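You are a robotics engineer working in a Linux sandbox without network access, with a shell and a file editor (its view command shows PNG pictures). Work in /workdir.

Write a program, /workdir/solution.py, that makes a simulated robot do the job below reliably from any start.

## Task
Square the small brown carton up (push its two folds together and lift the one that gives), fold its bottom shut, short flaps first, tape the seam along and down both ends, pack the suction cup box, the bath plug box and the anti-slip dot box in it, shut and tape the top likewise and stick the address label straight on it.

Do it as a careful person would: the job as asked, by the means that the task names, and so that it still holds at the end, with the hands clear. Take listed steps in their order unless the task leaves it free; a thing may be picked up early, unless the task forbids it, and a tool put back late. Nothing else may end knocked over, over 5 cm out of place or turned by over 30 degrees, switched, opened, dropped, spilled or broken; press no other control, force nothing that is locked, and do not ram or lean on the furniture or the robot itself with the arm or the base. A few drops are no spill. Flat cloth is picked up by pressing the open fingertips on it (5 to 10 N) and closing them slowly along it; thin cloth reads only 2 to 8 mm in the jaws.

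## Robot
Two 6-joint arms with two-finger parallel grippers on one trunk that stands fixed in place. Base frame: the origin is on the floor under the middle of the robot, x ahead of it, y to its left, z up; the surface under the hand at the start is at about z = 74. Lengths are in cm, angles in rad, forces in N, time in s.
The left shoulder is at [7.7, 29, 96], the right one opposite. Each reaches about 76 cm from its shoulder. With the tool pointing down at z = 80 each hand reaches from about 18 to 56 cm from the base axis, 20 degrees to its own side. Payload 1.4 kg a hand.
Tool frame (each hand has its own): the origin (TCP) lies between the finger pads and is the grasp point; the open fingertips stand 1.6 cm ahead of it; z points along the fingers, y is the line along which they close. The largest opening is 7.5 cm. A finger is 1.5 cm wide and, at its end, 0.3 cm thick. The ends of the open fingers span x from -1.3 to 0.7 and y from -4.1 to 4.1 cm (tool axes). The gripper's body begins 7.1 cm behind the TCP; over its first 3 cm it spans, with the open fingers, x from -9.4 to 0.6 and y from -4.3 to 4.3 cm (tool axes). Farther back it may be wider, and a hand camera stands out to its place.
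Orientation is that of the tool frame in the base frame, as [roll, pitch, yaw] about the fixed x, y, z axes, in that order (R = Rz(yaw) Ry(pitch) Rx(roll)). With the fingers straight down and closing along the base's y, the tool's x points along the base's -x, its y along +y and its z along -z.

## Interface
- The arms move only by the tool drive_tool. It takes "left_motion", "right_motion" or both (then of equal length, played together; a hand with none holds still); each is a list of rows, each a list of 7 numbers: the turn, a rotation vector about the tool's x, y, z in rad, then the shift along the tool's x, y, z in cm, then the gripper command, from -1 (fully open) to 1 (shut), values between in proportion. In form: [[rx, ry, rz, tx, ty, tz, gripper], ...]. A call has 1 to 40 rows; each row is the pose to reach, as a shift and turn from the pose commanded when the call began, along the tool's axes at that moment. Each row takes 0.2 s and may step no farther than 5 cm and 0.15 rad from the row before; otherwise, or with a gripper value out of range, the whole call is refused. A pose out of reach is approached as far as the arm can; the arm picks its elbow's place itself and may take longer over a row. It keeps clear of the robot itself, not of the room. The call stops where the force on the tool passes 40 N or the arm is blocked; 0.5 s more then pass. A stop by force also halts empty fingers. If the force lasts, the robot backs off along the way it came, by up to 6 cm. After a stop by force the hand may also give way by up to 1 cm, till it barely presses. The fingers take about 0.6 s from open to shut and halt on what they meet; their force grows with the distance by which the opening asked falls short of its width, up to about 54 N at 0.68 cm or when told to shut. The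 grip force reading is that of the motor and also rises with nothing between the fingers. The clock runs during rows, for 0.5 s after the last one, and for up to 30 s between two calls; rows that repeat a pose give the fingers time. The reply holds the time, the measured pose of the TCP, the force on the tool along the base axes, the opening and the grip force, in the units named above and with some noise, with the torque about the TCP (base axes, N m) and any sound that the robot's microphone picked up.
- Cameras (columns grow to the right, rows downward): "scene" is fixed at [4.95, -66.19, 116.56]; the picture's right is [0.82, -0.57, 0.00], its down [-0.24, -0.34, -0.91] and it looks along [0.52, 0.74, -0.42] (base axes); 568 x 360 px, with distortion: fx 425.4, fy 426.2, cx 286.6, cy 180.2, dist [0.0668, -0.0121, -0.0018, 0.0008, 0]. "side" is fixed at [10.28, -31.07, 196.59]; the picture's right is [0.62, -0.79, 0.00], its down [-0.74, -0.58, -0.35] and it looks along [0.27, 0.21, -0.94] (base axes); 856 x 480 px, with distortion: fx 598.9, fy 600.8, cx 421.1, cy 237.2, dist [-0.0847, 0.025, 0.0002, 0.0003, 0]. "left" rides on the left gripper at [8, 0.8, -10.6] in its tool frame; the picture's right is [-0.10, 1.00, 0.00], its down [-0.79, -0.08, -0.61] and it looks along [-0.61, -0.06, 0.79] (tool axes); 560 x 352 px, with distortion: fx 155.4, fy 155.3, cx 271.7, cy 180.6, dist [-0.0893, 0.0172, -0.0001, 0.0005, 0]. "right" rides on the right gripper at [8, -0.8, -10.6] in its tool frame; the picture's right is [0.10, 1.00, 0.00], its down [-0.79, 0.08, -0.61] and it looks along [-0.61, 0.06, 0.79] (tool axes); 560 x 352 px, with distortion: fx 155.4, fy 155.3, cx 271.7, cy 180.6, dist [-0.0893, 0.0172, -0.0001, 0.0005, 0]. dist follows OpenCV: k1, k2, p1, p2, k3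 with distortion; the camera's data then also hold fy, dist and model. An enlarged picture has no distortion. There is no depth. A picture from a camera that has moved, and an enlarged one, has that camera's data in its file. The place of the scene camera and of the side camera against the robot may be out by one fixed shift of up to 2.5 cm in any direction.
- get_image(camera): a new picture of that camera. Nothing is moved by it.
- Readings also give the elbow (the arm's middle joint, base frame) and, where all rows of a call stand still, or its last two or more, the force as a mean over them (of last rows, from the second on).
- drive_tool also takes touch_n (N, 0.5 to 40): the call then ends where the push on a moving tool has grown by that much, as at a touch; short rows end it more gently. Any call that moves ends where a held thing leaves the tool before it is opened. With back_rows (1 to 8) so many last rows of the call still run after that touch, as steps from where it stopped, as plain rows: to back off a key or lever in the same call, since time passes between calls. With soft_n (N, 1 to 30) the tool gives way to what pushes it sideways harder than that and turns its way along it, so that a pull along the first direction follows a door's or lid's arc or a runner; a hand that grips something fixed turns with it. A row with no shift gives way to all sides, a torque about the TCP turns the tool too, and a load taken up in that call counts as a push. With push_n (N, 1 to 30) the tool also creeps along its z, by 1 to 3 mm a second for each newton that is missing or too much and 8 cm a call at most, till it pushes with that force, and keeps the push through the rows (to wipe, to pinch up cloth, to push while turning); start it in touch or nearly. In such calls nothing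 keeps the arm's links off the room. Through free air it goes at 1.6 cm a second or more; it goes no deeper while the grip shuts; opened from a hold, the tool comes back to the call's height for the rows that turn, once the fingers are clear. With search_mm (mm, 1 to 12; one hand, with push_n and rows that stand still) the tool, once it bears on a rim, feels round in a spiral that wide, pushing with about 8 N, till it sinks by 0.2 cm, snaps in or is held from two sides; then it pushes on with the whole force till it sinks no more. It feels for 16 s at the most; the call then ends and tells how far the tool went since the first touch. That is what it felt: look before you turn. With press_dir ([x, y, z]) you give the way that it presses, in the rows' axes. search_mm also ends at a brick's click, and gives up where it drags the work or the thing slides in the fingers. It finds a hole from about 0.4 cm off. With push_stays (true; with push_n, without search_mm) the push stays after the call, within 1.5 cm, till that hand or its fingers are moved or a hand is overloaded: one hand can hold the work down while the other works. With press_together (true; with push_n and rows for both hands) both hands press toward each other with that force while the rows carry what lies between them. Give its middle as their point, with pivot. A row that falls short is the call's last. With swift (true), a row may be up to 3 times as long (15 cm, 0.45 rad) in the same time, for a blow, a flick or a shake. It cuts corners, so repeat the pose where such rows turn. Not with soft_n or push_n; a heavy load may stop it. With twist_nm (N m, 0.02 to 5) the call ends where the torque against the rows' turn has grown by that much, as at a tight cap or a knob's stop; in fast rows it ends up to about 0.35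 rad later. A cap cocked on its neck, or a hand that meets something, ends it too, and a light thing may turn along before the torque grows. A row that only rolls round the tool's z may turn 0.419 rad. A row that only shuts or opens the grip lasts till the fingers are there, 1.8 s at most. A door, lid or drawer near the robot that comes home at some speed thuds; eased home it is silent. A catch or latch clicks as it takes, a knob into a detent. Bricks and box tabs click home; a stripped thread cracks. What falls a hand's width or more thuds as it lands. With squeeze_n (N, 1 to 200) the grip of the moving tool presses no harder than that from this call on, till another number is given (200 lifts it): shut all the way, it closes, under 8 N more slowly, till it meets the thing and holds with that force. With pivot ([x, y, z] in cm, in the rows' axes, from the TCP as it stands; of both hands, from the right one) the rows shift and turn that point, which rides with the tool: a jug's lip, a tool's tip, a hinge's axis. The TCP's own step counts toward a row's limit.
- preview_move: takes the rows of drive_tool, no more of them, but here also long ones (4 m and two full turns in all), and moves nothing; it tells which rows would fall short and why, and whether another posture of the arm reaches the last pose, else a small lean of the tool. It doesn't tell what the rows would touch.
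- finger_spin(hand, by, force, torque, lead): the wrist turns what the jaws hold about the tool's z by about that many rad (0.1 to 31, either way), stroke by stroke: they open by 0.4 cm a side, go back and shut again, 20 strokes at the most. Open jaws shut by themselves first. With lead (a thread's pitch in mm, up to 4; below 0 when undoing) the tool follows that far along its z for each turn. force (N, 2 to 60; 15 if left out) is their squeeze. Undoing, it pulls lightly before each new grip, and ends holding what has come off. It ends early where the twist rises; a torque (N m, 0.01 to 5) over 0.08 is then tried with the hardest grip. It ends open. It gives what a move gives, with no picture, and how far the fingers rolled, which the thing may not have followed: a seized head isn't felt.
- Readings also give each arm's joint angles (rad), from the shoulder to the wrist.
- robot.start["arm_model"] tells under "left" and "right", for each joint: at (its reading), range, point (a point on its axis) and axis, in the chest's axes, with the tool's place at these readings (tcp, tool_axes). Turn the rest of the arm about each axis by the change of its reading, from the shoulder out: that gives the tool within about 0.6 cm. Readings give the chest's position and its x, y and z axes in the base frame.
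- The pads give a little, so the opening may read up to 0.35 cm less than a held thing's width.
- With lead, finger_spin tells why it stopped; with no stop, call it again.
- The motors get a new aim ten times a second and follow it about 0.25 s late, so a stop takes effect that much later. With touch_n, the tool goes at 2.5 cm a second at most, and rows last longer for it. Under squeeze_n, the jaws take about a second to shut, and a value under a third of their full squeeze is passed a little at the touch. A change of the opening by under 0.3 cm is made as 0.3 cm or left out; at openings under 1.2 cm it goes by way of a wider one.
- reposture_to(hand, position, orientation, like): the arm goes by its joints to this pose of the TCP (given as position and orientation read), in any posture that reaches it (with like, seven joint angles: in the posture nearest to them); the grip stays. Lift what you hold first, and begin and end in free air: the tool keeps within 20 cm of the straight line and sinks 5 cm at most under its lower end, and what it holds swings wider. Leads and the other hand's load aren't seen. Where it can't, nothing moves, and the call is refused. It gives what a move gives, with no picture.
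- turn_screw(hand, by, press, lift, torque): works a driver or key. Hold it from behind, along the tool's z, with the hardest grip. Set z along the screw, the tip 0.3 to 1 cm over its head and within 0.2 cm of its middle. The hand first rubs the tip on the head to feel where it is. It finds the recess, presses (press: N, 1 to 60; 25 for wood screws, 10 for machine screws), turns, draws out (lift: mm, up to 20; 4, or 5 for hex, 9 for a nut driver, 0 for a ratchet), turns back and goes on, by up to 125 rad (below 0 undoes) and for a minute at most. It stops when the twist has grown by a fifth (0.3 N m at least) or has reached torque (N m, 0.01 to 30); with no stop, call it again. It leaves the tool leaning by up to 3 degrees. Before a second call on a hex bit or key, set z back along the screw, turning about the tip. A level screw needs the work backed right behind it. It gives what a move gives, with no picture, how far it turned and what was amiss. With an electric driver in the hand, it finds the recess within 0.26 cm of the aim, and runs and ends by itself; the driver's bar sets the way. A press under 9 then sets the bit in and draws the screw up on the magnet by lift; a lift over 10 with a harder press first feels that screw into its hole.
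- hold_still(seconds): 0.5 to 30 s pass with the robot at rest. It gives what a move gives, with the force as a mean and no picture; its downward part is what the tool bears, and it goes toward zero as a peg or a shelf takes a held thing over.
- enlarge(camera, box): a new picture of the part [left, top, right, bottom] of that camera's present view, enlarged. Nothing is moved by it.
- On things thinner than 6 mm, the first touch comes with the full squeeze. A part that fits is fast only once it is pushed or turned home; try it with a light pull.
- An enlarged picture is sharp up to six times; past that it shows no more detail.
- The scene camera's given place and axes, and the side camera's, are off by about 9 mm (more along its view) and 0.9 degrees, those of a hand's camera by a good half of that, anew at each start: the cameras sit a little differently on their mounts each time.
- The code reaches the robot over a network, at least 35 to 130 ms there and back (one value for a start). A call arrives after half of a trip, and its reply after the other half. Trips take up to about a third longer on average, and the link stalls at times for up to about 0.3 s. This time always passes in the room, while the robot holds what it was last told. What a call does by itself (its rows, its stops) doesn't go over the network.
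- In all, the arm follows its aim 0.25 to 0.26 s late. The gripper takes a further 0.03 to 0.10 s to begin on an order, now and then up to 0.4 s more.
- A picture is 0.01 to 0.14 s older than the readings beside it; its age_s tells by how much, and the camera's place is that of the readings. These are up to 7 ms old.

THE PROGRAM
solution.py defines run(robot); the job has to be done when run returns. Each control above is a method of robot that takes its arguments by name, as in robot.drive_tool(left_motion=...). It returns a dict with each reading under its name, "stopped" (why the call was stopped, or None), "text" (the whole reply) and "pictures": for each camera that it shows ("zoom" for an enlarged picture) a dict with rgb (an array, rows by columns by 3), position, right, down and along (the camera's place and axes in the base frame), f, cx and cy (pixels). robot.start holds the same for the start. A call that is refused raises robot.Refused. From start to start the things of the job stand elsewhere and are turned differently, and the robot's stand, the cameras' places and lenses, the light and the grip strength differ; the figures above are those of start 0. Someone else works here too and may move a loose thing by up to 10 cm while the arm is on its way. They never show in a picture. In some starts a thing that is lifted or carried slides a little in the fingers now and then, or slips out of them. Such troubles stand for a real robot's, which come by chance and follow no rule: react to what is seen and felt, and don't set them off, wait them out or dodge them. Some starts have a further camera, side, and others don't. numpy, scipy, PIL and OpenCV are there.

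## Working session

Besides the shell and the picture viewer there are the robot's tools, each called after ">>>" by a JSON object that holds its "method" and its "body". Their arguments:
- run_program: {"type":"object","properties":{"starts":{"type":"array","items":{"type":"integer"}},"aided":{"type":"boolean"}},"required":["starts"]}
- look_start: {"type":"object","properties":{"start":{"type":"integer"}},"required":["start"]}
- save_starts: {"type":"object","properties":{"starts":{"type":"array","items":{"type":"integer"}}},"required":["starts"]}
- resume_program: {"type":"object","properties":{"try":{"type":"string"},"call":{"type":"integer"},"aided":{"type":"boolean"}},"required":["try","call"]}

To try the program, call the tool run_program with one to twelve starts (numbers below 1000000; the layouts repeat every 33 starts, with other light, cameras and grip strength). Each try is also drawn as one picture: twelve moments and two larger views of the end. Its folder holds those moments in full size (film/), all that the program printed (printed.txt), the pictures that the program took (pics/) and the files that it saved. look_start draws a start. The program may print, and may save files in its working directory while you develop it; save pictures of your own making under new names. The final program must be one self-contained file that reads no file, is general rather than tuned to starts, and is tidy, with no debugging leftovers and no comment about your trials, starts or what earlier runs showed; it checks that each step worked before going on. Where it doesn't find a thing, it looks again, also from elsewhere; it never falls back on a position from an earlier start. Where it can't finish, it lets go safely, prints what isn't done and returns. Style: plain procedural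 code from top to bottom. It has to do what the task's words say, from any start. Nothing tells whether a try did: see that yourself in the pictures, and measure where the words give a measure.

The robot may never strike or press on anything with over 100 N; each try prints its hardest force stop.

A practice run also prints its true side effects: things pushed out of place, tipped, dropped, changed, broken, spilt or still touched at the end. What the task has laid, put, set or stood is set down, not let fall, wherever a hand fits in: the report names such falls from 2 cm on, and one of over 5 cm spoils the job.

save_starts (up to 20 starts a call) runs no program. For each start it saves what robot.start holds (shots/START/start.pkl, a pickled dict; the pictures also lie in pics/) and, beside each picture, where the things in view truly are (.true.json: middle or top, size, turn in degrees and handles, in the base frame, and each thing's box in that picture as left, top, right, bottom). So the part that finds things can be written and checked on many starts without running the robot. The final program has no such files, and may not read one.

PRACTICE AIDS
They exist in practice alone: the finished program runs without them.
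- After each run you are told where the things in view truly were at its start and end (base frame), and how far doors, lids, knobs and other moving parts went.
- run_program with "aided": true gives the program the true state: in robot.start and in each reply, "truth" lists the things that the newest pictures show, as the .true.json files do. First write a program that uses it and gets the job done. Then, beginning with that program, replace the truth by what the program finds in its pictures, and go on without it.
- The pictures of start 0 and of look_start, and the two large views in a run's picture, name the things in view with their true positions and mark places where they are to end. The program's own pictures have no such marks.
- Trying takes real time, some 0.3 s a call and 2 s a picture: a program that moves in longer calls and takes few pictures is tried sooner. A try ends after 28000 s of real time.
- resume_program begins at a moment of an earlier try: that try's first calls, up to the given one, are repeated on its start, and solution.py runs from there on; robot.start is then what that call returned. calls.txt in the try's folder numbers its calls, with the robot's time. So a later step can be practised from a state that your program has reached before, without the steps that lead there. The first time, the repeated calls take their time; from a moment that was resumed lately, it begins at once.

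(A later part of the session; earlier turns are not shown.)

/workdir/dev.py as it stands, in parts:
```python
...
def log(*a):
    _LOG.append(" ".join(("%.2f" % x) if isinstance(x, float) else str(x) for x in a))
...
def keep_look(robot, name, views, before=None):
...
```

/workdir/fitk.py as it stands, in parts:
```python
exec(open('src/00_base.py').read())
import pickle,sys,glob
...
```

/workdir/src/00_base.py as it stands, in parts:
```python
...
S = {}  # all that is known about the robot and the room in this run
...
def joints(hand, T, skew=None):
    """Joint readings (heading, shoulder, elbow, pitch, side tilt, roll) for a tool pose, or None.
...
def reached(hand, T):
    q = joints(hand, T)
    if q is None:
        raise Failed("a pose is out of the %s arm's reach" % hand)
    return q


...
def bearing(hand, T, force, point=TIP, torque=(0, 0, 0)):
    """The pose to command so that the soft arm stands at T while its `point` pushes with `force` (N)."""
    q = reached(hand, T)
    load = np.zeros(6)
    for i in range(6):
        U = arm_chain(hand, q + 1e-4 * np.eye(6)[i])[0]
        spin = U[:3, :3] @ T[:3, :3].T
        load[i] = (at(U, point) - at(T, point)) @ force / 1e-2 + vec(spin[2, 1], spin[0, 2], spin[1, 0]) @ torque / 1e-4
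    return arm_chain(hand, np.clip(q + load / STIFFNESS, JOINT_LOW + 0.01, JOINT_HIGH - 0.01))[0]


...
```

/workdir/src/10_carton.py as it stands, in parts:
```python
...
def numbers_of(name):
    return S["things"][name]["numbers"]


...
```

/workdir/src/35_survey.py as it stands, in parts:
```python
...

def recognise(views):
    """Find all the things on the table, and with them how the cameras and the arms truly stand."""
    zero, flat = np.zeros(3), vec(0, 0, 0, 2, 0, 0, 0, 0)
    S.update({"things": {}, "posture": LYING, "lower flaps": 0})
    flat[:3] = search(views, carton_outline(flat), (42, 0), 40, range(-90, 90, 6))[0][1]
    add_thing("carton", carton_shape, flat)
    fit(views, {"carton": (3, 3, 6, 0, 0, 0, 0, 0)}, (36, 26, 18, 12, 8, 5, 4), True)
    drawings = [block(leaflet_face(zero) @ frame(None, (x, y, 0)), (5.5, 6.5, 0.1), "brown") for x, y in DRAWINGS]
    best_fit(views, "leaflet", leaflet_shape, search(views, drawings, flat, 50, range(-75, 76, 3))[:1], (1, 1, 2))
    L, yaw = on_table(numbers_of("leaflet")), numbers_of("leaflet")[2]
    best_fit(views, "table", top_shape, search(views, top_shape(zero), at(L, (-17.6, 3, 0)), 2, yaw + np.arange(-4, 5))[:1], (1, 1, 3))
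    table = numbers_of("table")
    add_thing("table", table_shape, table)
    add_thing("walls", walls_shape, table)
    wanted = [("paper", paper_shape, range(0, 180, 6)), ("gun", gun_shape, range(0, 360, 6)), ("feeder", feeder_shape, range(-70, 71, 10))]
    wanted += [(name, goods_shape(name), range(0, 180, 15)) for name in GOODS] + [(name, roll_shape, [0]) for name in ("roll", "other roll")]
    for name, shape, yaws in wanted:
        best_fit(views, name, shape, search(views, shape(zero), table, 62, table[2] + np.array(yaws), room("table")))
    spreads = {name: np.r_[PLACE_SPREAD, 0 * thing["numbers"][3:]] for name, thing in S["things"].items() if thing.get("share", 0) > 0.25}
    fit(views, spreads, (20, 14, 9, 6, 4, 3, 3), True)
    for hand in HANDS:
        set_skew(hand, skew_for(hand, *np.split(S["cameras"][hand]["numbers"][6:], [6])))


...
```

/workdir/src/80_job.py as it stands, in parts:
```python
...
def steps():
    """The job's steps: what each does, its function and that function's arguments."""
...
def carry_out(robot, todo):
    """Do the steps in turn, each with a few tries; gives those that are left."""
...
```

```bash
cd /workdir && cat src/70_label.py src/80_job.py src/99_main.py; echo -----; cat dev.py; echo -----; cat plan.py lab.py b.py m.py
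```

```text
# ---------------------------------------------------------------- the label
# The label's frame: origin in its middle, x from its free end into the feeder, z out of its printed face.

LABEL_LONG, LABEL_WIDE, FEEDER_HIGH = 10.0, 6.0, 7.5
LABEL_HELD = 1.4  # so much of its end lies between the fingers


def feeder_shape(numbers):
    L = on_table(numbers, FEEDER_HIGH)
    return [block(L @ frame(None, (0, 0, 0.02)), (LABEL_LONG, LABEL_WIDE, 0.04), "white"), block(L @ frame(None, (3.77, 0, -FEEDER_HIGH / 2)), (10.6, 11.7, FEEDER_HIGH), "dark")]


def label_grip(sign, lean, swing, straight=False):
    """Tool pose on the label's end, which it bends by `lean` until the label is free and lies straight."""
    z = vec(cos(swing), sin(swing), 0)
    return frame(turn((0, 1, 0), 0 if straight else lean), (LABEL_HELD - LABEL_LONG / 2, 0, 0)) @ tool((0, 0, 0), z, sign * cross(UP, z), TIP)


def laying(P, key, rise):
    """The left hand while the label's far end is at its place P and the label rises to the fingers at an angle."""
    start = vec(LABEL_HELD - LABEL_LONG / 2, 0, 0)
    lifted = vec(LABEL_LONG / 2, 0, 0) + (LABEL_LONG - LABEL_HELD) * vec(-cos(rise), 0, sin(rise))
    return P @ shifted(label_grip(key[0], 30, key[2]), lifted - start)


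def plan_label(B):
    """The room to spare, the grip and the label's place on the carton's top, square to its edges."""
    L, far, best = on_table(numbers_of("feeder"), FEEDER_HIGH), room("feeder", "carton"), (-9.0,)
    feeder, box = packed(parts_of("feeder")[1:]), packed([block(shifted(B, -UP * HIGH / 2), (LONG + 2 * CARD, WIDE + 2 * CARD, HIGH))])
    places = [(B @ frame(turn(UP, 180), (0, across, 0)), liking) for across, liking in ((3.1, 0), (-3.1, -0.3))] + [(B @ frame(turn(UP, -90)), -1.0)]
    for key in product((1, -1), (15, 25, 35, 45, 55), (0, 15, -15, 30, -30)):
        T = L @ label_grip(*key)
        start = min(2.0, margin("left", T, far, feeder, 3.0), margin("left", shifted(T, -L[:3, 0] * 4), far, feeder, 3.0))
        for P, liking in places if start > 0 else ():
            spare = min([start] + [margin("left", laying(P, key, rise), far, box, 1.2) for rise in (8, 50)])
            worth = spare + liking - key[1] / 40 - abs(key[2]) / 30
            if spare > 0 and worth > best[0]:
                best = worth, key, P
    return best


def dabbing(P, key, along, height=0.0):
    """The right hand's fingertips side by side on the label."""
    return P @ tool((along, 0, height), (-sin(key[1]), sin(key[2]), -cos(key[1])), (key[0], 0, 0), TIP)


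def stick_label(robot):
    look(robot, "carton")
    plan = plan_label(seam_frame(carton()[0]))
    if len(plan) == 1:
        raise Failed("the label or its place is out of reach")
    (_, key, P), L = plan, on_table(numbers_of("feeder"), FEEDER_HIGH)
    far, near, left = room("carton"), packed(parts_of("carton")), balls("left", laying(P, key, 8), 1.2)
    presses = [(min(2.0, *[margin("right", dabbing(P, press, along), far, near, 4.0) for along in (4.5, -4.5)]), press) for press in product((1, -1), (-15, 0, 15, 30), (0, 20, -20))]
    worth, press = max((min(spare, between(left, balls("right", dabbing(P, press, 0), 2.0))) - (abs(press[1] - 15) + abs(press[2])) / 40, press) for spare, press in presses if spare > -1)
    log("! label", plan[:2], worth, press)  #DEV
    T = L @ label_grip(*key)
    park(robot, "right")
    travel(robot, "left", shifted(T, -L[:3, 0] * 4), gap_command(3))
    if not still_there(robot, "feeder"):
        raise Failed("the label was moved")
    L = on_table(numbers_of("feeder"), FEEDER_HIGH)
    T = L @ label_grip(*key)
    settle(robot, "left", T)
    set_grip(robot, "left", SHUT, 5)
    state(robot, "pinched", ["left"]); tr(robot, "address"); snap(robot, "pinched", L[:3, 3], 12, ("scene", "left"))  #DEV
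    S["load"]["left"] = np.array([(*at(inv(label_grip(*key, True)), (x, y, 0)), 1.2) for x in (-2, 1, 4) for y in (-2, 2)])
    move(robot, "left", shifted(T, UP * 2), shifted(T, UP * 5 - L[:3, 0]), shifted(T, UP * 10 - L[:3, 0] * 5), cm=0.7)
    state(robot, "peeled", ["left"]); tr(robot, "address"); snap(robot, "peeled", L[:3, 3] + UP * 5, 14, ("scene", "left")); checkpoint(robot, "peeled")  #DEV
    travel(robot, "left", shifted(laying(P, key, 30), UP * 4))
    tr(robot, "address"); snap(robot, "over", P[:3, 3], 14)  #DEV
    settle(robot, "left", shifted(laying(P, key, 30), UP * 1.5))
    move(robot, "left", *[laying(P, key, rise) for rise in (30, 20, 10)], cm=0.6)
    tr(robot, "address"); snap(robot, "laid", P[:3, 3], 14)  #DEV
    travel(robot, "right", dabbing(P, press, 3.5, 3), gap_command(2))

    def dab(*alongs):
        for along in alongs:
            above = dabbing(P, press, along, 1.5)
            move(robot, "right", above, dabbing(P, press, along), bearing("right", dabbing(P, press, along), -UP * 7), cm=0.8)
            move(robot, "right", *[dabbing(P, press, along), above] * (along != 0.5), cm=0.8) if along != 0.5 else None

    dab(3.5, 0.5)
    tr(robot, "address"); snap(robot, "pressed", P[:3, 3], 14)  #DEV
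    del S["load"]["left"]
    set_grip(robot, "left", gap_command(1.3))
    move(robot, "left", shifted(laying(P, key, 10), UP * 0.5 - P[:3, 0] * 4), cm=0.6)
    move(robot, "left", shifted(laying(P, key, 10), UP * 3 - P[:3, 0] * 10))
    move(robot, "right", dabbing(P, press, 0.5), dabbing(P, press, 0.5, 1.5))
    set_grip(robot, "right", gap_command(3.6))
    dab(-2, -4.2, 0, 2, 4.2)
    tr(robot, "address"); snap(robot, "done", P[:3, 3], 14, ("scene", "right")); log("want", P[:3, 3], yaw_of(P[:3, 0]))  #DEV
# ---------------------------------------------------------------- the job
# Each kind of work on the standing carton has a function that tells how much room there is to spare for it.

BEST_PLACE = vec(42, -8, 46)  # x, y and turn of a standing carton that both arms reach most easily


def short_flap_room(C, theta):
    return plan_short_flaps(C, theta)[0] + 0.3


def closing_room(C, theta):
    spare = taping_room(C, theta)
    return spare if spare < 0 else min(spare, plan_long_flaps(C, theta)[0] + 0.3)


def packing_room(C, _):
    return plan_stowing(C)[0]


def work_places(needs):
    """The best few places for the standing carton, with a liking each that grows with the count of coming needs met."""
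    theta, others, found = carton()[1], room("carton", "table"), []
    places = [vec(*place) for place in product(range(36, 55, 3), range(-20, 23, 3), range(6, 67, 10))]
    for place in sorted(places, key=lambda place: np.linalg.norm((place - BEST_PLACE) / vec(1, 1.5, 3))):
        C = resting(turn(UP, place[2]), place, theta)
        spare, liking = min(1.0, (over_table(C[:3, 3]) - 8) / 3, (carton_clearance(C, theta, others) - 1) / 2), 0
        for count, need in enumerate(needs):
            spare = min(spare, need(C, theta)) if spare > 0.2 else 0
            liking = 2 * (count + spare) if spare > 0.2 else liking
        found += [(place, liking)] * int(liking > 0)
        if sum(liking > 2 * len(needs) - 2 for _, liking in found) >= 10:
            break
    log("! places", sorted(found, key=lambda pair: -pair[1])[:3])  #DEV
    return sorted(found, key=lambda pair: -pair[1])[:25]


def make_workable(robot, needs):
    """Slide the standing carton to a better place if its next need is not met."""
    C, theta = carton()
    if needs[0](C, theta) < 0 or over_table(C[:3, 3]) < 7:
        carry_by_flap(robot, plan_pinch([((UP, 0, *place), liking) for place, liking in work_places(needs)], (FAR, NEAR), (0,)))
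        if needs[0](*carton()) < -0.3:
            raise Failed("the carton does not stand within reach")


def make_room(robot):
    """Move the boxes out of the way of the work on the carton."""
    middle = min([vec(x, y, TABLE) for x in range(42, 55) for y in range(-8, 23) if over_table((x, y, 0)) > 10], key=lambda p: np.hypot(*(p - BEST_PLACE)[:2] / vec(1, 2)))
    clear_away(robot, np.array([(*middle, 16), (*at(floor_frame(), (-1, 13, 0)), 4)]))


def stand_up(robot, needs):
    """Take the lying carton by its upper flap and stand it up."""
    look(robot, "carton")
    carry_by_flap(robot, plan_pinch([(((0, 1, 0), 90, *place), liking) for place, liking in work_places(needs)], (FAR,), (15, 25, 35, 45)))


def shut_short_flaps(robot):
    look(robot, "carton")
    make_workable(robot, [short_flap_room, closing_room])
    fold_short_flaps(robot)


def shut_long_flaps(robot):
    look(robot, "carton")
    make_workable(robot, [closing_room])
    fold_long_flaps(robot)


def tape(robot):
    look(robot, "carton")
    if "right" not in S["held"]:
        fetch_gun(robot)
    tape_seam(robot)
    lay_gun(robot, S["held"]["right"]["numbers"])


def lay_down(robot):
    """Lay the carton on its side once its bottom is taped."""
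    look(robot, "carton")
    numbers = numbers_of("carton")
    if not S["lower flaps"]:
        S["posture"], S["lower flaps"], numbers[3:] = UPSIDE_DOWN, 90, (180 - numbers[3], 0, 0, 0, 0)
    goals = [vec(numbers[0] + x, numbers[1] + y, yaw) for x in (0, -3, 3) for y in (0, -5, 5) for yaw in (45, 60, 75, 90)]
    topple_carton(robot, plan_toppling([(goal, -abs(goal[2] - 60) / 60 - np.hypot(*(goal[:2] - numbers[:2])) / 20) for goal in goals if over_table((*goal[:2], 0)) > 9]))


def steps():
    """The job's steps: what each does, its function and that function's arguments."""
    def shutting(end):
        return [("fold the short %s flaps" % end, shut_short_flaps), ("fold the long %s flaps" % end, shut_long_flaps), ("tape the %s" % end, tape)]

    return [("find the things", survey), ("make room", make_room), ("square the carton up", square_up),
            ("stand it on its top", stand_up, [short_flap_room, closing_room]), *shutting("bottom"),
            ("lay it down", lay_down), ("stand it on its bottom", stand_up, [packing_room, short_flap_room, closing_room]),
            *[("pack the %s" % name, pack_box, name) for name in PACKING], *shutting("top"),
            ("put the tape gun back", return_gun), ("stick the label on", stick_label)]


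def recover(robot):
    """Get the hands clear after a step went wrong."""
    for hand in HANDS:
        if hand in S["held"] and S["gap"][hand] < S["held"][hand]["width"] - 1:
            release(robot, hand, 7.5)
        try:
            withdraw(robot, hand)
        except Failed as trouble:
            print(trouble)


def carry_out(robot, todo):
    """Do the steps in turn, each with a few tries; gives those that are left."""
    for done, (title, step, *arguments) in enumerate(todo):
        begin_step(robot, title)  #DEV
        for _ in range(4):
            try:
                step(robot, *arguments)
                break
            except (Failed, robot.Refused) as trouble:
                print("Could not %s: %s." % (title, trouble))
                log("!! FAILED", title, trouble)  #DEV
                recover(robot)
        else:
            return todo[done:]
    return []
def run(robot):
    begin(robot)
    left_over = carry_out(robot, steps())
    print("Not done: %s." % "; ".join(step[0] for step in left_over) if left_over else "The carton is packed, taped and labelled.")
-----

# ======== DEV HARNESS ========
import pickle, os, time, sys, traceback
np.set_printoptions(precision=2, suppress=True, linewidth=200)
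_LOG = []
DRY = os.environ.get('DRY')
_REC = []
def log(*a):
    _LOG.append(" ".join(("%.2f" % x) if isinstance(x, float) else str(x) for x in a))
class Dev:
    def __init__(self, robot, n=0):
        self.r = robot; self.n = n; self.start = robot.start; self.Refused = robot.Refused
        self.truth = {t["name"].replace("small brown carton ", ""): t for t in robot.start.get("truth", [])}
        self.t = robot.start.get("time", 0)
    def __getattr__(self, name):
        f = getattr(self.r, name)
        def call(**kw):
            self.n += 1
            r = f(**kw)
            if "truth" in r:
                self.truth = {t["name"].replace("small brown carton ", ""): t for t in r["truth"]}
            self.t = r.get("time", self.t)
            _REC.append((self.n, name, {k: v for k, v in kw.items() if "motion" not in k}, {k: v for k, v in r.items() if k != "pictures"}, {h: S["aim"][h].copy() for h in S.get("aim", {})}))
            extra = [l for l in r["text"].split("\n") if l.split(":")[0] not in ("time", "chest position", "chest axes") and not l.startswith(("left_", "right_")) and "joints allow" not in l and "stops so far" not in l]
            if name not in ("enlarge", "get_image", "preview_move") and extra:
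                log("   #%d" % self.n, name, " | ".join(extra)[:260])
            return r
        return call
def state(robot, tag="", hands=HANDS):
    out = "#%d t%.0f %s" % (robot.n, robot.t, tag)
    for h in hands:
        P, A = S["pose"][h], S["aim"][h]
        out += " %s p%s e%s a%.1f F%s g%.1f" % (h[0].upper(), P[:3, 3].round(1), (P[:3, 3] - A[:3, 3]).round(1), math.degrees(apart(P, A)[1]), S["force"][h].round(0).astype(int), S["gap"][h])
    log(out)
def angles(robot):
    T = robot.truth
    g = lambda k: "%4.0f" % T[k]["now"] if k in T else "   ?"
    ins = T.get("inside", {})
    log("     wall", g("left wall"), g("right wall"), "| bot LRFB", *[g(s + " bottom flap") for s in ("left", "right", "front", "back")], "| top", *[g(s + " top flap") for s in ("left", "right", "front", "back")], "| in", ins.get("top"), ins.get("yaw"))
def dev_project(cam, P):
    d = np.atleast_2d(P) - cam["position"]
    z = d @ cam["along"]
    return np.c_[cam["f"] * (d @ cam["right"]) / z + cam["cx"], cam["f"] * (d @ cam["down"]) / z + cam["cy"]], z
def snap(robot, tag, centre=None, size=22, cams=("scene",)):
    for c in cams:
        if c in HANDS:
            pic = robot.get_image(camera=c)["pictures"][c]
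        else:
            cam = S["dev_cams"].get(c)
            if cam is None: continue
            uv, z = dev_project(cam, centre if centre is not None else S["dev_centre"])
            r = cam["f"] * size / z[0]
            H, W = cam["shape"][:2]
            box = [max(0, uv[0, 0] - r), max(0, uv[0, 1] - r * .62), min(W, uv[0, 0] + r), min(H, uv[0, 1] + r * .62)]
            try:
                pic = robot.enlarge(camera=c, box=[int(b) for b in box])["pictures"]["zoom"]
            except robot.Refused as e:
                log("snap refused", e); continue
        cv2.imwrite("s%03d_%s_%s.jpg" % (robot.n, tag, c), pic["rgb"][:, :, ::-1], [cv2.IMWRITE_JPEG_QUALITY, 92])
def checkpoint(robot, tag):
    keep = plain_state()
    pickle.dump((robot.n, keep), open("ck_%s.pkl" % tag, "wb"))
    _LOG[-1] += " ck %s call %d" % (tag, robot.n)
def run(robot):
    t0 = time.time()
    if RESUME:
        n, old = pickle.loads(RESUME)
        restore_state(old)
        robot = Dev(robot, n)
        if not robot.truth:
            robot.preview_move(left_motion=[[0, 0, 0, 0, 0, 0, S["grip"]["left"]]])
    else:
        begin(robot)
        S["dev_cams"] = {c: dict({k: v for k, v in p.items() if k != "rgb"}, shape=p["rgb"].shape) for c, p in robot.start["pictures"].items()}
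        robot = Dev(robot)
    try:
        experiment(robot)
    except Exception:
        log(traceback.format_exc()[-900:])
    log("real time %.0f s, calls %d, sim %.0f s" % (time.time() - t0, robot.n, robot.t))
    open("log.txt", "w").write("\n".join(_LOG) + "\n")
    pickle.dump(_REC, open("rec.pkl", "wb"))
def true_flat(robot):
    ins = robot.truth["inside"]
    R = turn(UP, ins["yaw"] + 90)
    p = vec(*ins["top"][:2], 74) + R[:, 0] * 4.5
    return frame(R, p)
def hzoom(robot, tag, hand, centre, size):
    pic = robot.get_image(camera=hand)["pictures"][hand]
    cam = {k: np.array(v) for k, v in pic.items() if k != "rgb"}
    uv, z = dev_project(cam, centre)
    r = cam["f"] * size / z[0]
    H, W = pic["rgb"].shape[:2]
    box = [max(0, uv[0, 0] - r), max(0, uv[0, 1] - r * .62), min(W, uv[0, 0] + r), min(H, uv[0, 1] + r * .62)]
    pic = robot.enlarge(camera=hand, box=[int(b) for b in box])["pictures"]["zoom"]
    cv2.imwrite("s%03d_%s_%s.jpg" % (robot.n, tag, hand), pic["rgb"][:, :, ::-1], [cv2.IMWRITE_JPEG_QUALITY, 92])
def tr(robot, *names):
    for k, t in robot.truth.items():
        if any(n in k for n in names): log("     ", *[b for a, b in t.items() if a not in ("box", "size")], *(("in carton", at(inv(C), t["centre"]).round(1)) if k in GOODS and (C := true_carton(robot)[0]) is not None else ()))
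def true_carton(robot):
    """true carton in the frame of the first half (z to the true bottom, x to the true back), or of the second"""
    T = robot.truth
    th = T["left wall"]["now"] if "left wall" in T else T["right wall"]["now"] if "right wall" in T else 180 - T["back wall"]["now"] if "back wall" in T else S.get("dev_theta", 90)
    S["dev_theta"] = th
    a, b, flaps = [], [], {}
    for s, name in enumerate(("back", "front", "left", "right")):
        if name + " wall" in T: a.append(wall(s, th)[0]); b.append(T[name + " wall"]["centre"])
        for e, end in ((1, "bottom"), (-1, "top")):
            t = T.get("%s %s flap" % (name, end))
            if t:
                flaps[s, e] = t["now"]; h, _, d, _, _ = flap(s, th, t["now"], e)
                a += [h, h + d * 3.8]; b += [t["pivot"], t["centre"]]
    a, b = np.array(a), np.array(b)
    if len(a) < 4: log("true_carton: too few parts"); return None, th, flaps
    R = Rotation.align_vectors(b - b.mean(0), a - a.mean(0))[0].as_matrix()
    C = frame(R, b.mean(0) - R @ a.mean(0))
    if S.get("lower flaps"):
        down = S["posture"][2, 2] < -0.9
        return C @ frame(turn((1, 0, 0) if down else (0, 1, 0), 180)), 180 - th, {(((0, 1, 3, 2) if down else (1, 0, 2, 3))[s], -e): v for (s, e), v in flaps.items()}
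    return C, th, flaps
def carton_state(robot, tag=""):
    if not robot.truth: return None, 90, {}
    C, th, fl = true_carton(robot)
    g = lambda e: " ".join("%3.0f" % fl[s, e] if (s, e) in fl else "  ?" for s in SIDES)
    low = max([abs(v - S.get("lower flaps", 0)) for (s, e), v in fl.items() if e < 0] + [0])
    log("  %s wall %.0f | %s |%s" % (tag, th, g(1), " LOW " + g(-1) if low > 6 else ""), *(() if C is None else (C[:3, 3].round(1), "yaw %.0f tip %.0f" % (yaw_of(C[:3, 1]) - 90, math.degrees(math.acos(C[2, 2]))))))
    return C, th, fl
def jmove(robot, hand, *poses, **kw):
    path, A = [], S["aim"][hand]
    for T in poses:
        if slack(hand, T) < 0: log("SLACK", hand, slack(hand, T), joints(hand, T))
        path += joint_path(hand, A, T); A = T
    return drive(robot, {hand: path}, **kw)
def both(robot, L, R, cm=2.5, rad=0.11, **kw):
    pl, pr = [S["aim"]["left"]], [S["aim"]["right"]]
    for A, B in zip(L, R):
        n = max(len(line(pl[-1], A, cm, rad)), len(line(pr[-1], B, cm, rad)))
        pl += line(pl[-1], A, cm, rad, n); pr += line(pr[-1], B, cm, rad, n)
    return drive(robot, {"left": pl[1:], "right": pr[1:]}, **kw)
class Fixed:
    def __init__(self, *blocks): self.blocks = list(blocks)
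    def __call__(self, numbers): return self.blocks
def room0():
    S["things"] = {}; S.pop("room", None)
    for name, numbers in (("suction cup box", (30.2, 14.2, -61)), ("bath plug box", (47.3, 17.1, 116)), ("anti-slip dot box", (32.8, 26.1, 164))):
        add_thing(name, goods_shape(name), numbers)
    for name, b in {"table": block(frame(None, (50, 0, 64)), (200, 200, 20)), "feeder": block(frame(turn(UP, -78), (64.1, 15, 77.7)), (12, 11.8, 7.5)), "wall": block(frame(None, (30, 59, 100)), (200, 20, 200)),
        "leaflet": block(frame(turn(UP, 3) @ turn((0, 1, 0), 27), (66.5, -14, 87)), (1, 42, 30))}.items():
        add_thing(name, Fixed(b), ())
    S.setdefault("load", {})
def true_numbers(robot, tag=""):
    C, th, fl = carton_state(robot, tag)
    if C is None: return None
    R = C[:3, :3] @ S["posture"].T
    old = numbers_of("carton") if "carton" in S["things"] else np.zeros(8)
    if R[2, 2] < 0.95: log("!! posture is off", R[2, 2]); return None
    return vec(C[0, 3], C[1, 3], yaw_of(R[:, 0]), th, *[fl.get((s, 1), old[4 + s]) for s in SIDES])
def see_carton(robot, tag=""):
    n = true_numbers(robot, tag)
    if n is not None and not (DRY and "carton" in S["things"]):
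        if "carton" in S["things"]: _LOG[-1] += " off %s" % (numbers_of("carton") - n)[:3].round(1)
        add_thing("carton", carton_shape, n)
def skew0():
    set_skew("left", skew_for("left", [0.4, 0.6, -0.6, -4.0, -1.3, 1.3], vec(0, -0.4, -0.1)))
    set_skew("right", skew_for("right", [0.1, 0, 1.0, -0.2, -0.8, -0.5], vec(0, -0.3, -0.2)))
def gun_state(robot, tag):
    B = S["B"]; G = inv(B) @ S["pose"]["right"] @ inv(inv(GUN_ON_FOOT) @ S["held"]["right"]["grip"])
    t = robot.truth.get("blue tape gun", {}); c = at(B @ G, (-3.6, -0.75, 0)); i = robot.truth.get("inside", {})
    log("#%d" % robot.n, tag, "roller", at(G, ROLLER).round(1), "tilt %.0f" % math.degrees(math.atan2(G[0, 0], -G[2, 0])), "axis", G[:3, 2].round(2), "F", (B[:3, :3].T @ S["force"]["right"]).round(0),
        "true-est", (B[:3, :3].T @ (vec(*t["centre"]) - c)).round(1) if t else None, "box", at(inv(B), i["top"]).round(1) if i else None, i.get("yaw"), [k for k in robot.truth if "tape" in k and "gun" not in k])
def true_look(robot, *names):
    if "carton" in names: see_carton(robot)
    for k in names:
        if k in GOODS and k in robot.truth and not DRY: t = robot.truth[k]; log("      believed - true", numbers_of(k) - (*t["centre"][:2], t["yaw"])); numbers_of(k)[:] = *t["centre"][:2], t["yaw"]
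def look_from(robot, hand, target, side, dist=22):
    best = None
    for R in leanings(75, range(0, 360, 20)):
        v = R @ vec(-0.61, 0, 0.79)
        for d in (dist, dist + 6):
            T = frame(R, target + unit(side) * d - R @ vec(8, 0, -10.6)); w = -v @ unit(side)
            if w > 0.85 and (best is None or w > best[0]) and margin(hand, T, room(), None, 7.5) > 2 and between(balls(hand, T), standing(other(hand))) > 3: best = w, T
    travel(robot, hand, best[1])
def begin_step(robot, title):
    S["step"] = [s[0] for s in steps()].index(title)
    if "carton" in S["things"]: S["dev_centre"] = carton()[0][:3, 3]
    log("! ====", S["step"], title, "t%.0f" % robot.t)
    if not DRY: checkpoint(robot, "s%d" % S["step"])
def true_place(robot, name):
    T = robot.truth
    if name == "carton": return true_numbers(robot)
    if name in GOODS and name in T: return vec(*T[name]["centre"][:2], T[name]["yaw"])
    if name == "gun" and "blue tape gun" in T: t = T["blue tape gun"]; return vec(*at(on_table((*t["centre"][:2], t["yaw"])), (3.6, .75, 0))[:2], t["yaw"])
    if name == "feeder" and "address label" in T: t = T["address label"]; return vec(*t["centre"][:2], t["yaw"] + 90)
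def plain_state():
    strip = lambda k, t: dict(t, shape=None if k in GOODS or k == "in hand" else t["shape"].__name__)
    return dict(S, things={k: strip(k, t) for k, t in S["things"].items()}, held={h: strip(t["name"], t) for h, t in S["held"].items()})
def restore_state(old):
    S.clear(); S.update(old)
    for k, t in list(S["things"].items()) + [(t["name"], t) for t in S["held"].values()]:
        t["shape"] = goods_shape(k) if k in GOODS else globals().get(t["shape"])
_PICS = []
def keep_look(robot, name, views, before=None):
    for k in ([name] if name != "survey" else ("carton", "gun", "feeder", *GOODS)):
        t = S["things"][k]; true = true_place(robot, k) if robot.truth else None
        if k == "carton" and true is not None: _LOG.pop()
        d = None if true is None else t["numbers"] - true
        if d is not None: d[2] = wrap(d[2], 180)
        log("  #%d see" % robot.n, k[:7], t["numbers"].round(1), *(() if d is None else ("err", d[:2].round(1), d[2:].round().astype(int))), "s%.0f n%d d%.2f" % (100 * t["share"], t["count"], t["doubt"][:2].max()), "".join(v["camera"][:2] for v in views) if name != "survey" else "")
    if not DRY:
        shots = _PICS[-len(views):]
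        pickle.dump((name, plain_state(), before if isinstance(before, (str, type(None))) else before["numbers"], shots, robot.truth), open("look_%03d.pkl" % robot.n, "wb"))
_make_view = make_view
def make_view(camera, picture):
    _PICS.append((camera, dict(picture, rgb=cv2.imencode(".jpg", picture["rgb"], [1, 97, cv2.IMWRITE_JPEG_SAMPLING_FACTOR, cv2.IMWRITE_JPEG_SAMPLING_FACTOR_444])[1]), {k: dict(S[k]) for k in ("read", "pose", "gap", "load", "skew")}))
    return _make_view(camera, picture)
-----
# kinematic dry run of the whole job on modelled layouts: plan.py 0,1,2 [v]
exec(open('/workdir/lab.py').read())
from multiprocessing import Pool
class Mock:
    class Refused(Exception): pass
    n=0; t=0; truth={}
    def rep(s,P=None):
        o=dict(text='',stopped=None,time=s.t)
        for h in HANDS:
            A=(P or {}).get(h,S['sent'][h]); o[h+'_position']=A[:3,3]; o[h+'_orientation']=Rotation.from_matrix(A[:3,:3]).as_euler('xyz'); o[h+'_ft_force']=[0,0,0]; o[h+'_finger_gap']=max(s.width.get(h,0),(1-S['grip'][h])*3.75)
        return o
    def drive_tool(s,**k):
        s.n+=1; P={}
        for h in HANDS:
            rows=k.get(h+'_motion')
            if rows is None: continue
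            bad=0
            for r in rows:
                P[h]=S['sent'][h]@frame(Rotation.from_rotvec(r[:3]).as_matrix(),r[3:6]); bad+=joints(h,P[h],AS_READ) is None
            if bad: log('!! out of reach',h,bad)
            n=len(rows)
        s.t+=n*.2+.6
        return s.rep(P)
    def hold_still(s,seconds): s.t+=seconds; return s.rep()
def look(*a,**k): return 0.0
def nothing(*a,**k): return None,20,{}
survey=see_grip=snap=carton_state=tr=gun_state=checkpoint=state=print_=nothing
def shows(*a): return np.nan
_take=take
def take(robot,hand,name,grip,width,*a):
    robot.width[hand]=width; _take(robot,hand,name,grip,width,*a)
_aof=ahead_of_friction
def ahead_of_friction(hand,path):
    w=min(-1 if q is None else min((q-JOINT_LOW).min(),(JOINT_HIGH-q).min()) for T in path for q in [joints(hand,T)])
    if w<-0.03: log('!  beyond limit',hand,'%.2f'%w,[f.name for f in traceback.extract_stack()[-5:-2]])
    return _aof(hand,path)
def one(n):
    global print
    _LOG.clear(); set_room(n); S['play']=dict.fromkeys(HANDS,0*JOINT_PLAY); S["gun's place"]=numbers_of('gun').copy(); r=Mock(); r.width={}; t0=time.time(); print=nothing
    for h in HANDS: S['aim'][h]=S['pose'][h]=S['sent'][h]=S['read'][h]=tool((30,ARM_BASE[h][1]*.7,104),-UP,(-1,0,0))
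    try: left=carry_out(r,steps()); res='OK' if not left else 'STOP '+left[0][0]
    except Exception: res='CRASH '+traceback.format_exc()[-500:]
    L=[l for l in _LOG if l.startswith('!' if len(sys.argv)>2 else ('!!','!  '))]
    L=list(dict.fromkeys(L))
    return re.sub(r'array|np\.float64| +(?= )|(?<=\[) ','','%d %s t%.0f cpu %.0f pinch %d pass %d gun %d'%(n,res,r.t,time.time()-t0,*[sum(l.startswith(k) for l in _LOG) for k in ('! pinch','! pass','! shift')])+''.join('\n   '+l[:200] for l in L))
if __name__=='__main__':
    N=range(32) if sys.argv[1]=='all' else [int(a) for a in sys.argv[1].split(',')]
    with Pool(2) as p:
        for o in p.imap(one,N): sys.stdout.write(o+'\n'); sys.stdout.flush()
# loads src + dev helpers for offline planning tests
import glob,os,pickle
os.environ['DRY']='1'
exec(compile("".join(open(f).read()+"\n\n" for f in sorted(glob.glob('/workdir/src/*.py')))+open('/workdir/dev.py').read(),'all','exec'))
from dump import truth
class Still:
    def __init__(s,n): s.start=pickle.load(open('/workdir/shots/%d/start.pkl'%n,'rb'))
def why(hand,T,far,near,gap,touching):
    q=joints(hand,T)
    if q is None: return 'reach'
    B=balls(hand,T,gap); d=distances(B,far); n=distances(B[touching:],near) if near else np.array([9])
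    return 'q%s far %.1f(%d) near %.1f(%d)'%(q.round(2),d.min(),d.argmin(),n.min(),n.argmin()+touching)
def set_room(n,only=None):
    begin(Still(n)); R=pickle.load(open('/workdir/v/rooms.pkl','rb'))[n]
    S['posture'],S['lower flaps']=LYING,0
    for k,v in R.items():
        if only is None or k in only: add_thing(k,goods_shape(k) if k in GOODS else globals()[k.split()[-1]+'_shape'],v)
#!/usr/bin/env python3
# usage: b.py exp/NAME.py [RUNNO:CHECKPOINT]  -> builds solution.py for a dev run
import sys,glob,pickle
src="".join(open(f).read()+"\n\n" for f in sorted(glob.glob('/workdir/src/*.py')) if not f.endswith('99_main.py'))
res='RESUME = None\n'; info=dict(start=0,dir=None)
if len(sys.argv)>2:
    r,c=sys.argv[2].split(':'); d=glob.glob(f'/workdir/runs/{int(r):03d}_*')[0]
    b=open(f'{d}/ck_{c}.pkl','rb').read(); res=f'RESUME = {b!r}\n'
    info=dict(start=int(d.split('start')[-1]),dir=d,call=pickle.loads(b)[0])
    print('resume try',d.split('/')[-1],'call',pickle.loads(b)[0])
code=src+open('/workdir/dev.py').read()+res+open(sys.argv[1]).read()
compile(code,'solution.py','exec')
open('/workdir/solution.py','w').write(code)
pickle.dump(info,open('/workdir/v/last_build.pkl','wb'))
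#!/usr/bin/env python3
# usage: m.py [RUNNO|-] [glob] [cols] [width] -> prints log, montage of snaps in v/m.jpg
import sys,glob,cv2,numpy as np,os
a=sys.argv[1:]+[None]*4
runs=sorted(glob.glob('/workdir/runs/*'),key=lambda d:int(os.path.basename(d).split('_')[0]))
d=runs[-1] if a[0] in (None,'-') else glob.glob(f'/workdir/runs/{int(a[0]):03d}_*')[0]
pats=(a[1] or '*').split(',')
fs=sorted({f for p in pats for f in glob.glob(f'{d}/s[0-9]*{p}*.jpg')}); cols=int(a[2] or 3); w=int(a[3] or 520); h=w*5//8
print(d,len(fs),'pictures')
if a[1] is None and os.path.exists(d+'/log.txt'): print(__import__('re').sub(r'\[ ','[',__import__('re').sub(' +',' ',open(d+'/log.txt').read())))
ims=[]
for f in fs:
    im=cv2.resize(cv2.imread(f),(w,h),interpolation=cv2.INTER_AREA); cv2.putText(im,os.path.basename(f)[1:-4],(4,14),0,.5,(0,255,255),1); ims.append(im)
if ims:
    while len(ims)%cols: ims.append(np.zeros_like(ims[0]))
    cv2.imwrite('/workdir/v/m.jpg',np.vstack([np.hstack(ims[i:i+cols]) for i in range(0,len(ims),cols)]),[cv2.IMWRITE_JPEG_QUALITY,90])
```

```bash
cd /workdir && python3 - <<'E'
import re
p='src/00_base.py'; s=open(p).read()
s=s.replace('''    q = reached(hand, T)
    load = np.zeros(6)
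''','''    q, load = joints(hand, T), np.zeros(6)
    if q is None:
        return T
''')
open(p,'w').write(s)
p='src/35_survey.py'; s=open(p).read()
s=s.replace('''    recognise(views)
    keep_look(robot, "survey", views)  #DEV''','''    recognise(views)
    S["gun's place"] = numbers_of("gun").copy()
    keep_look(robot, "survey", views)  #DEV''')
open(p,'w').write(s)
E
export OMP_NUM_THREADS=1; time python3 plan.py 0 v
```

```text
0 OK t585 cpu 32 pinch 2 pass 3 gun 2
 ! ==== 0 find the things t0
 ! ==== 1 make room t0
 ! ==== 2 square the carton up t0
 ! lifting (((1.3925060180171718), (-1, -1, 0)), (1.5, (-1, -1, 0)))
 ! bend (-1, -1, 0) (-1, 1, -10)
 ! beyond limit right -0.04 ['square_up', 'bend_over', 'move']
 ! ==== 3 stand it on its top t54
 ! places [(([39., -8., 46.]), 4.0), (([39., -11., 46.]), 4.0), (([39., -5., 46.]), 4.0)]
 ! pinch ((4.553230440474609), 'left', (0, 0, -30, 1), 15, ((0, 1, 0), 90, (39.0), (-8.0), (46.0)))
 ! ==== 4 fold the short bottom flaps t77
 ! short 1.26 {'left': (-3.5, -1, 12, 0, 0), 'right': (-3.5, -1, 0, 20, 0)}
 ! ==== 5 fold the long bottom flaps t106
 ! long 1.30 {'left': (1, 50, -30), 'right': (-1, 50, 0)}
 ! ==== 6 tape the bottom t131
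 ! shift gun 1.51 (-1, 30, -8.5) [59.7 -45.71 12.74] [51. -45. 30.]
 ! straddle (8, 30, 1) 1.20
 ! ==== 7 lay it down t226
 ! topple ((1.4929681690419672), {'left': (1, (40, 60), (0, 42)), 'right': (-1, (0, 60), (0, 60))}, ([36., -8., 60.]))
 ! ==== 8 stand it on its bottom t249
 ! places [(([42., -8., 46.]), (5.514167055609349)), (([42., -11., 56.]), (5.434281502799977)), (([42., -8., 56.]), (5.227100458755959))]
 ! pinch ((5.565882060262956), 'right', (0, -3.5, -15, 1), 35, ((0, 1, 0), 90, (42.0), (-11.0), (56.0)))
 ! ==== 9 pack the suction cup box t266
 ! pass suction cup box 4.00 [30.2 14.2 -61. ] [30. 8. 30.]
 ! ==== 10 pack the anti-slip dot box t306
 ! pass anti-slip dot box 4.00 [32.8 26.1 164. ] [30. 8. 210.]
 ! ==== 11 pack the bath plug box t345
 ! pass bath plug box 3.50 [47.3 17.1 116. ] [30. 8. 60.]
 ! ==== 12 fold the short top flaps t386
 ! short 1.25 {'left': (-3.5, -1, 0, -20, 0), 'right': (-3.5, -1, 0, 20, 0)}
 ! ==== 13 fold the long top flaps t411
 ! long 0.70 {'left': (1, 30, -20), 'right': (-1, 40, 0)}
 ! ==== 14 tape the top t435
 ! straddle (8, 30, 1) 0.79
 ! ==== 15 put the tape gun back t511
 ! shift gun 2.48 (-1, 30, -8.5) [51. -45. 30.] [59.7 -45.71 12.74]
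 ! ==== 16 stick the label on t527
 ! label ((1.446055643336788), (1, 15, 0)) 1.82 (-1, 15, 0)
real	0m32.159s
user	0m32.081s
sys	0m0.065s
```

```bash
cd /workdir && cat > exp/all.py <<'E'
def experiment(robot):
    left = carry_out(robot, steps()[S.get("step", 0):])
    log("LEFT", [s[0] for s in left][:1])
E
./b.py exp/all.py; export OMP_NUM_THREADS=1; nohup python3 plan.py all > v/plan_all.txt 2>&1 &
```

```text
(no output)
```

>>> {"method": "run_program", "body": {"starts": [0], "aided": true}}

```text
start 0: the program ran to its end; ended at 548 s after 355 calls; force stops 0; side effects: none; picture: runs/059_start0/film.png
truly, at the start (base frame, cm): suction cup box middle [30.2, 14.2, 75.8], turned -61.0 degrees; small brown carton inside top [39.8, -7.0, 81.8], turned -87.0 degrees; bath plug box middle [47.3, 17.1, 75.5], turned 116.0 degrees; anti-slip dot box middle [32.8, 26.1, 75.3], turned 164.0 degrees; address label middle [60.8, 14.3, 81.5], turned -78.0 degrees; small brown carton left bottom flap middle [35.6, -3.7, 74.8], turned to 0.0 degrees (shut 90.0, open 0.0); small brown carton front bottom flap middle [35.4, -7.3, 74.2], turned to 0.0 degrees (shut 90.0, open 0.0); small brown carton back bottom flap middle [36.1, -22.2, 75.1], turned to 0.0 degrees (shut 90.0, open 0.0); small brown carton left wall middle [44.1, -3.3, 74.8], turned to 2.0 degrees (shut 90.0, open 0.0); small brown carton right bottom flap middle [36.6, -25.7, 74.4], turned to -0.0 degrees (shut 90.0, open 0.0); small brown carton back wall middle [44.9, -21.8, 75.1], turned to 178.0 degrees (shut 90.0, open 0.0); small brown carton right wall middle [45.1, -25.3, 74.4], turned to 2.0 degrees (shut 90.0, open 0.0); small brown carton left top flap middle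 [52.6, -2.9, 74.8], turned to 0.0 degrees (shut 90.0, open 0.0); small brown carton front top flap middle [53.1, -6.4, 74.2], turned to 0.0 degrees (shut 90.0, open 0.0); small brown carton back top flap middle [53.8, -21.4, 75.1], turned to 0.0 degrees (shut 90.0, open 0.0); label feeder middle [64.1, 15.0, 77.7], turned -78.0 degrees
truly, at the end (base frame, cm): small brown carton middle [47.1, -4.9, 79.2], turned -34.0 degrees; suction cup box middle [30.0, 7.6, 75.8], turned -149.0 degrees; small brown carton inside top [42.8, -11.2, 74.8], turned -34.0 degrees; bath plug box middle [47.3, 17.1, 75.5], turned 116.0 degrees; anti-slip dot box middle [32.8, 26.1, 75.3], turned 164.0 degrees; address label middle [60.8, 14.3, 81.5], turned -78.0 degrees; small brown carton left wall middle [33.8, -5.1, 79.2], turned to 87.4 degrees (shut 90.0, open 0.0); small brown carton left top flap middle [33.8, -5.2, 87.7], turned to 0.2 degrees (shut 90.0, open 0.0); small brown carton left bottom flap middle [37.0, -7.1, 75.3], turned to 100.8 degrees (shut 90.0, open 0.0); small brown carton front top flap middle [47.4, -4.5, 88.1], turned to -6.7 degrees (shut 90.0, open 0.0); small brown carton front bottom flap middle [45.0, -8.1, 74.2], turned to 90.5 degrees (shut 90.0, open 0.0); small brown carton back bottom flap middle [41.2, -14.8, 74.2], turned to 90.5 degrees (shut 90.0, open 0.0); small brown carton back wall middle [39.0, -18.0, 79.2], turned to 92.6 degrees (shut 90.0, open 0.0); small brown carton back top flap middle [39.0, -17.9, 88.1], turned to 1.2 degrees (shut 90.0, open 0.0); small brown carton right bottom flap middle [49.1, -15.8, 75.3], turned to 100.9 degrees (shut 90.0, open 0.0); label feeder middle [64.1, 15.0, 77.7], turned -78.0 degrees
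truly, parts that move: small brown carton left bottom flap turns from 90 (shut) to 0 (open) degrees: 0 at the start, 0 to 168.9 on the way, 100.8 at the end; small brown carton front bottom flap turns from 90 (shut) to 0 (open) degrees: 0 at the start, -4.3 to 90.7 on the way, 90.5 at the end; small brown carton back bottom flap turns from 90 (shut) to 0 (open) degrees: 0 at the start, -7.9 to 90.7 on the way, 90.5 at the end; small brown carton left wall turns from 90 (shut) to 0 (open) degrees: 2 at the start, 2 to 135 on the way, 87.4 at the end; small brown carton right bottom flap turns from 90 (shut) to 0 (open) degrees: -0 at the start, -0 to 168.8 on the way, 100.9 at the end; small brown carton back wall turns from 90 (shut) to 0 (open) degrees: 178 at the start, 45 to 178 on the way, 92.6 at the end; small brown carton right wall turns from 90 (shut) to 0 (open) degrees: 2 at the start, 2 to 135 on the way, 87.4 at the end; small brown carton left top flap turns from 90 (shut) to 0 (open) degrees: 0 at the start, 0 to 0.2 on the way, 0.2 at the end
Could not pack the suction cup box: the fingers missed the suction cup box.
Could not pack the suction cup box: the fingers missed the suction cup box.
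Could not pack the suction cup box: the fingers missed the suction cup box.
Could not pack the suction cup box: the fingers missed the suction cup box.
```

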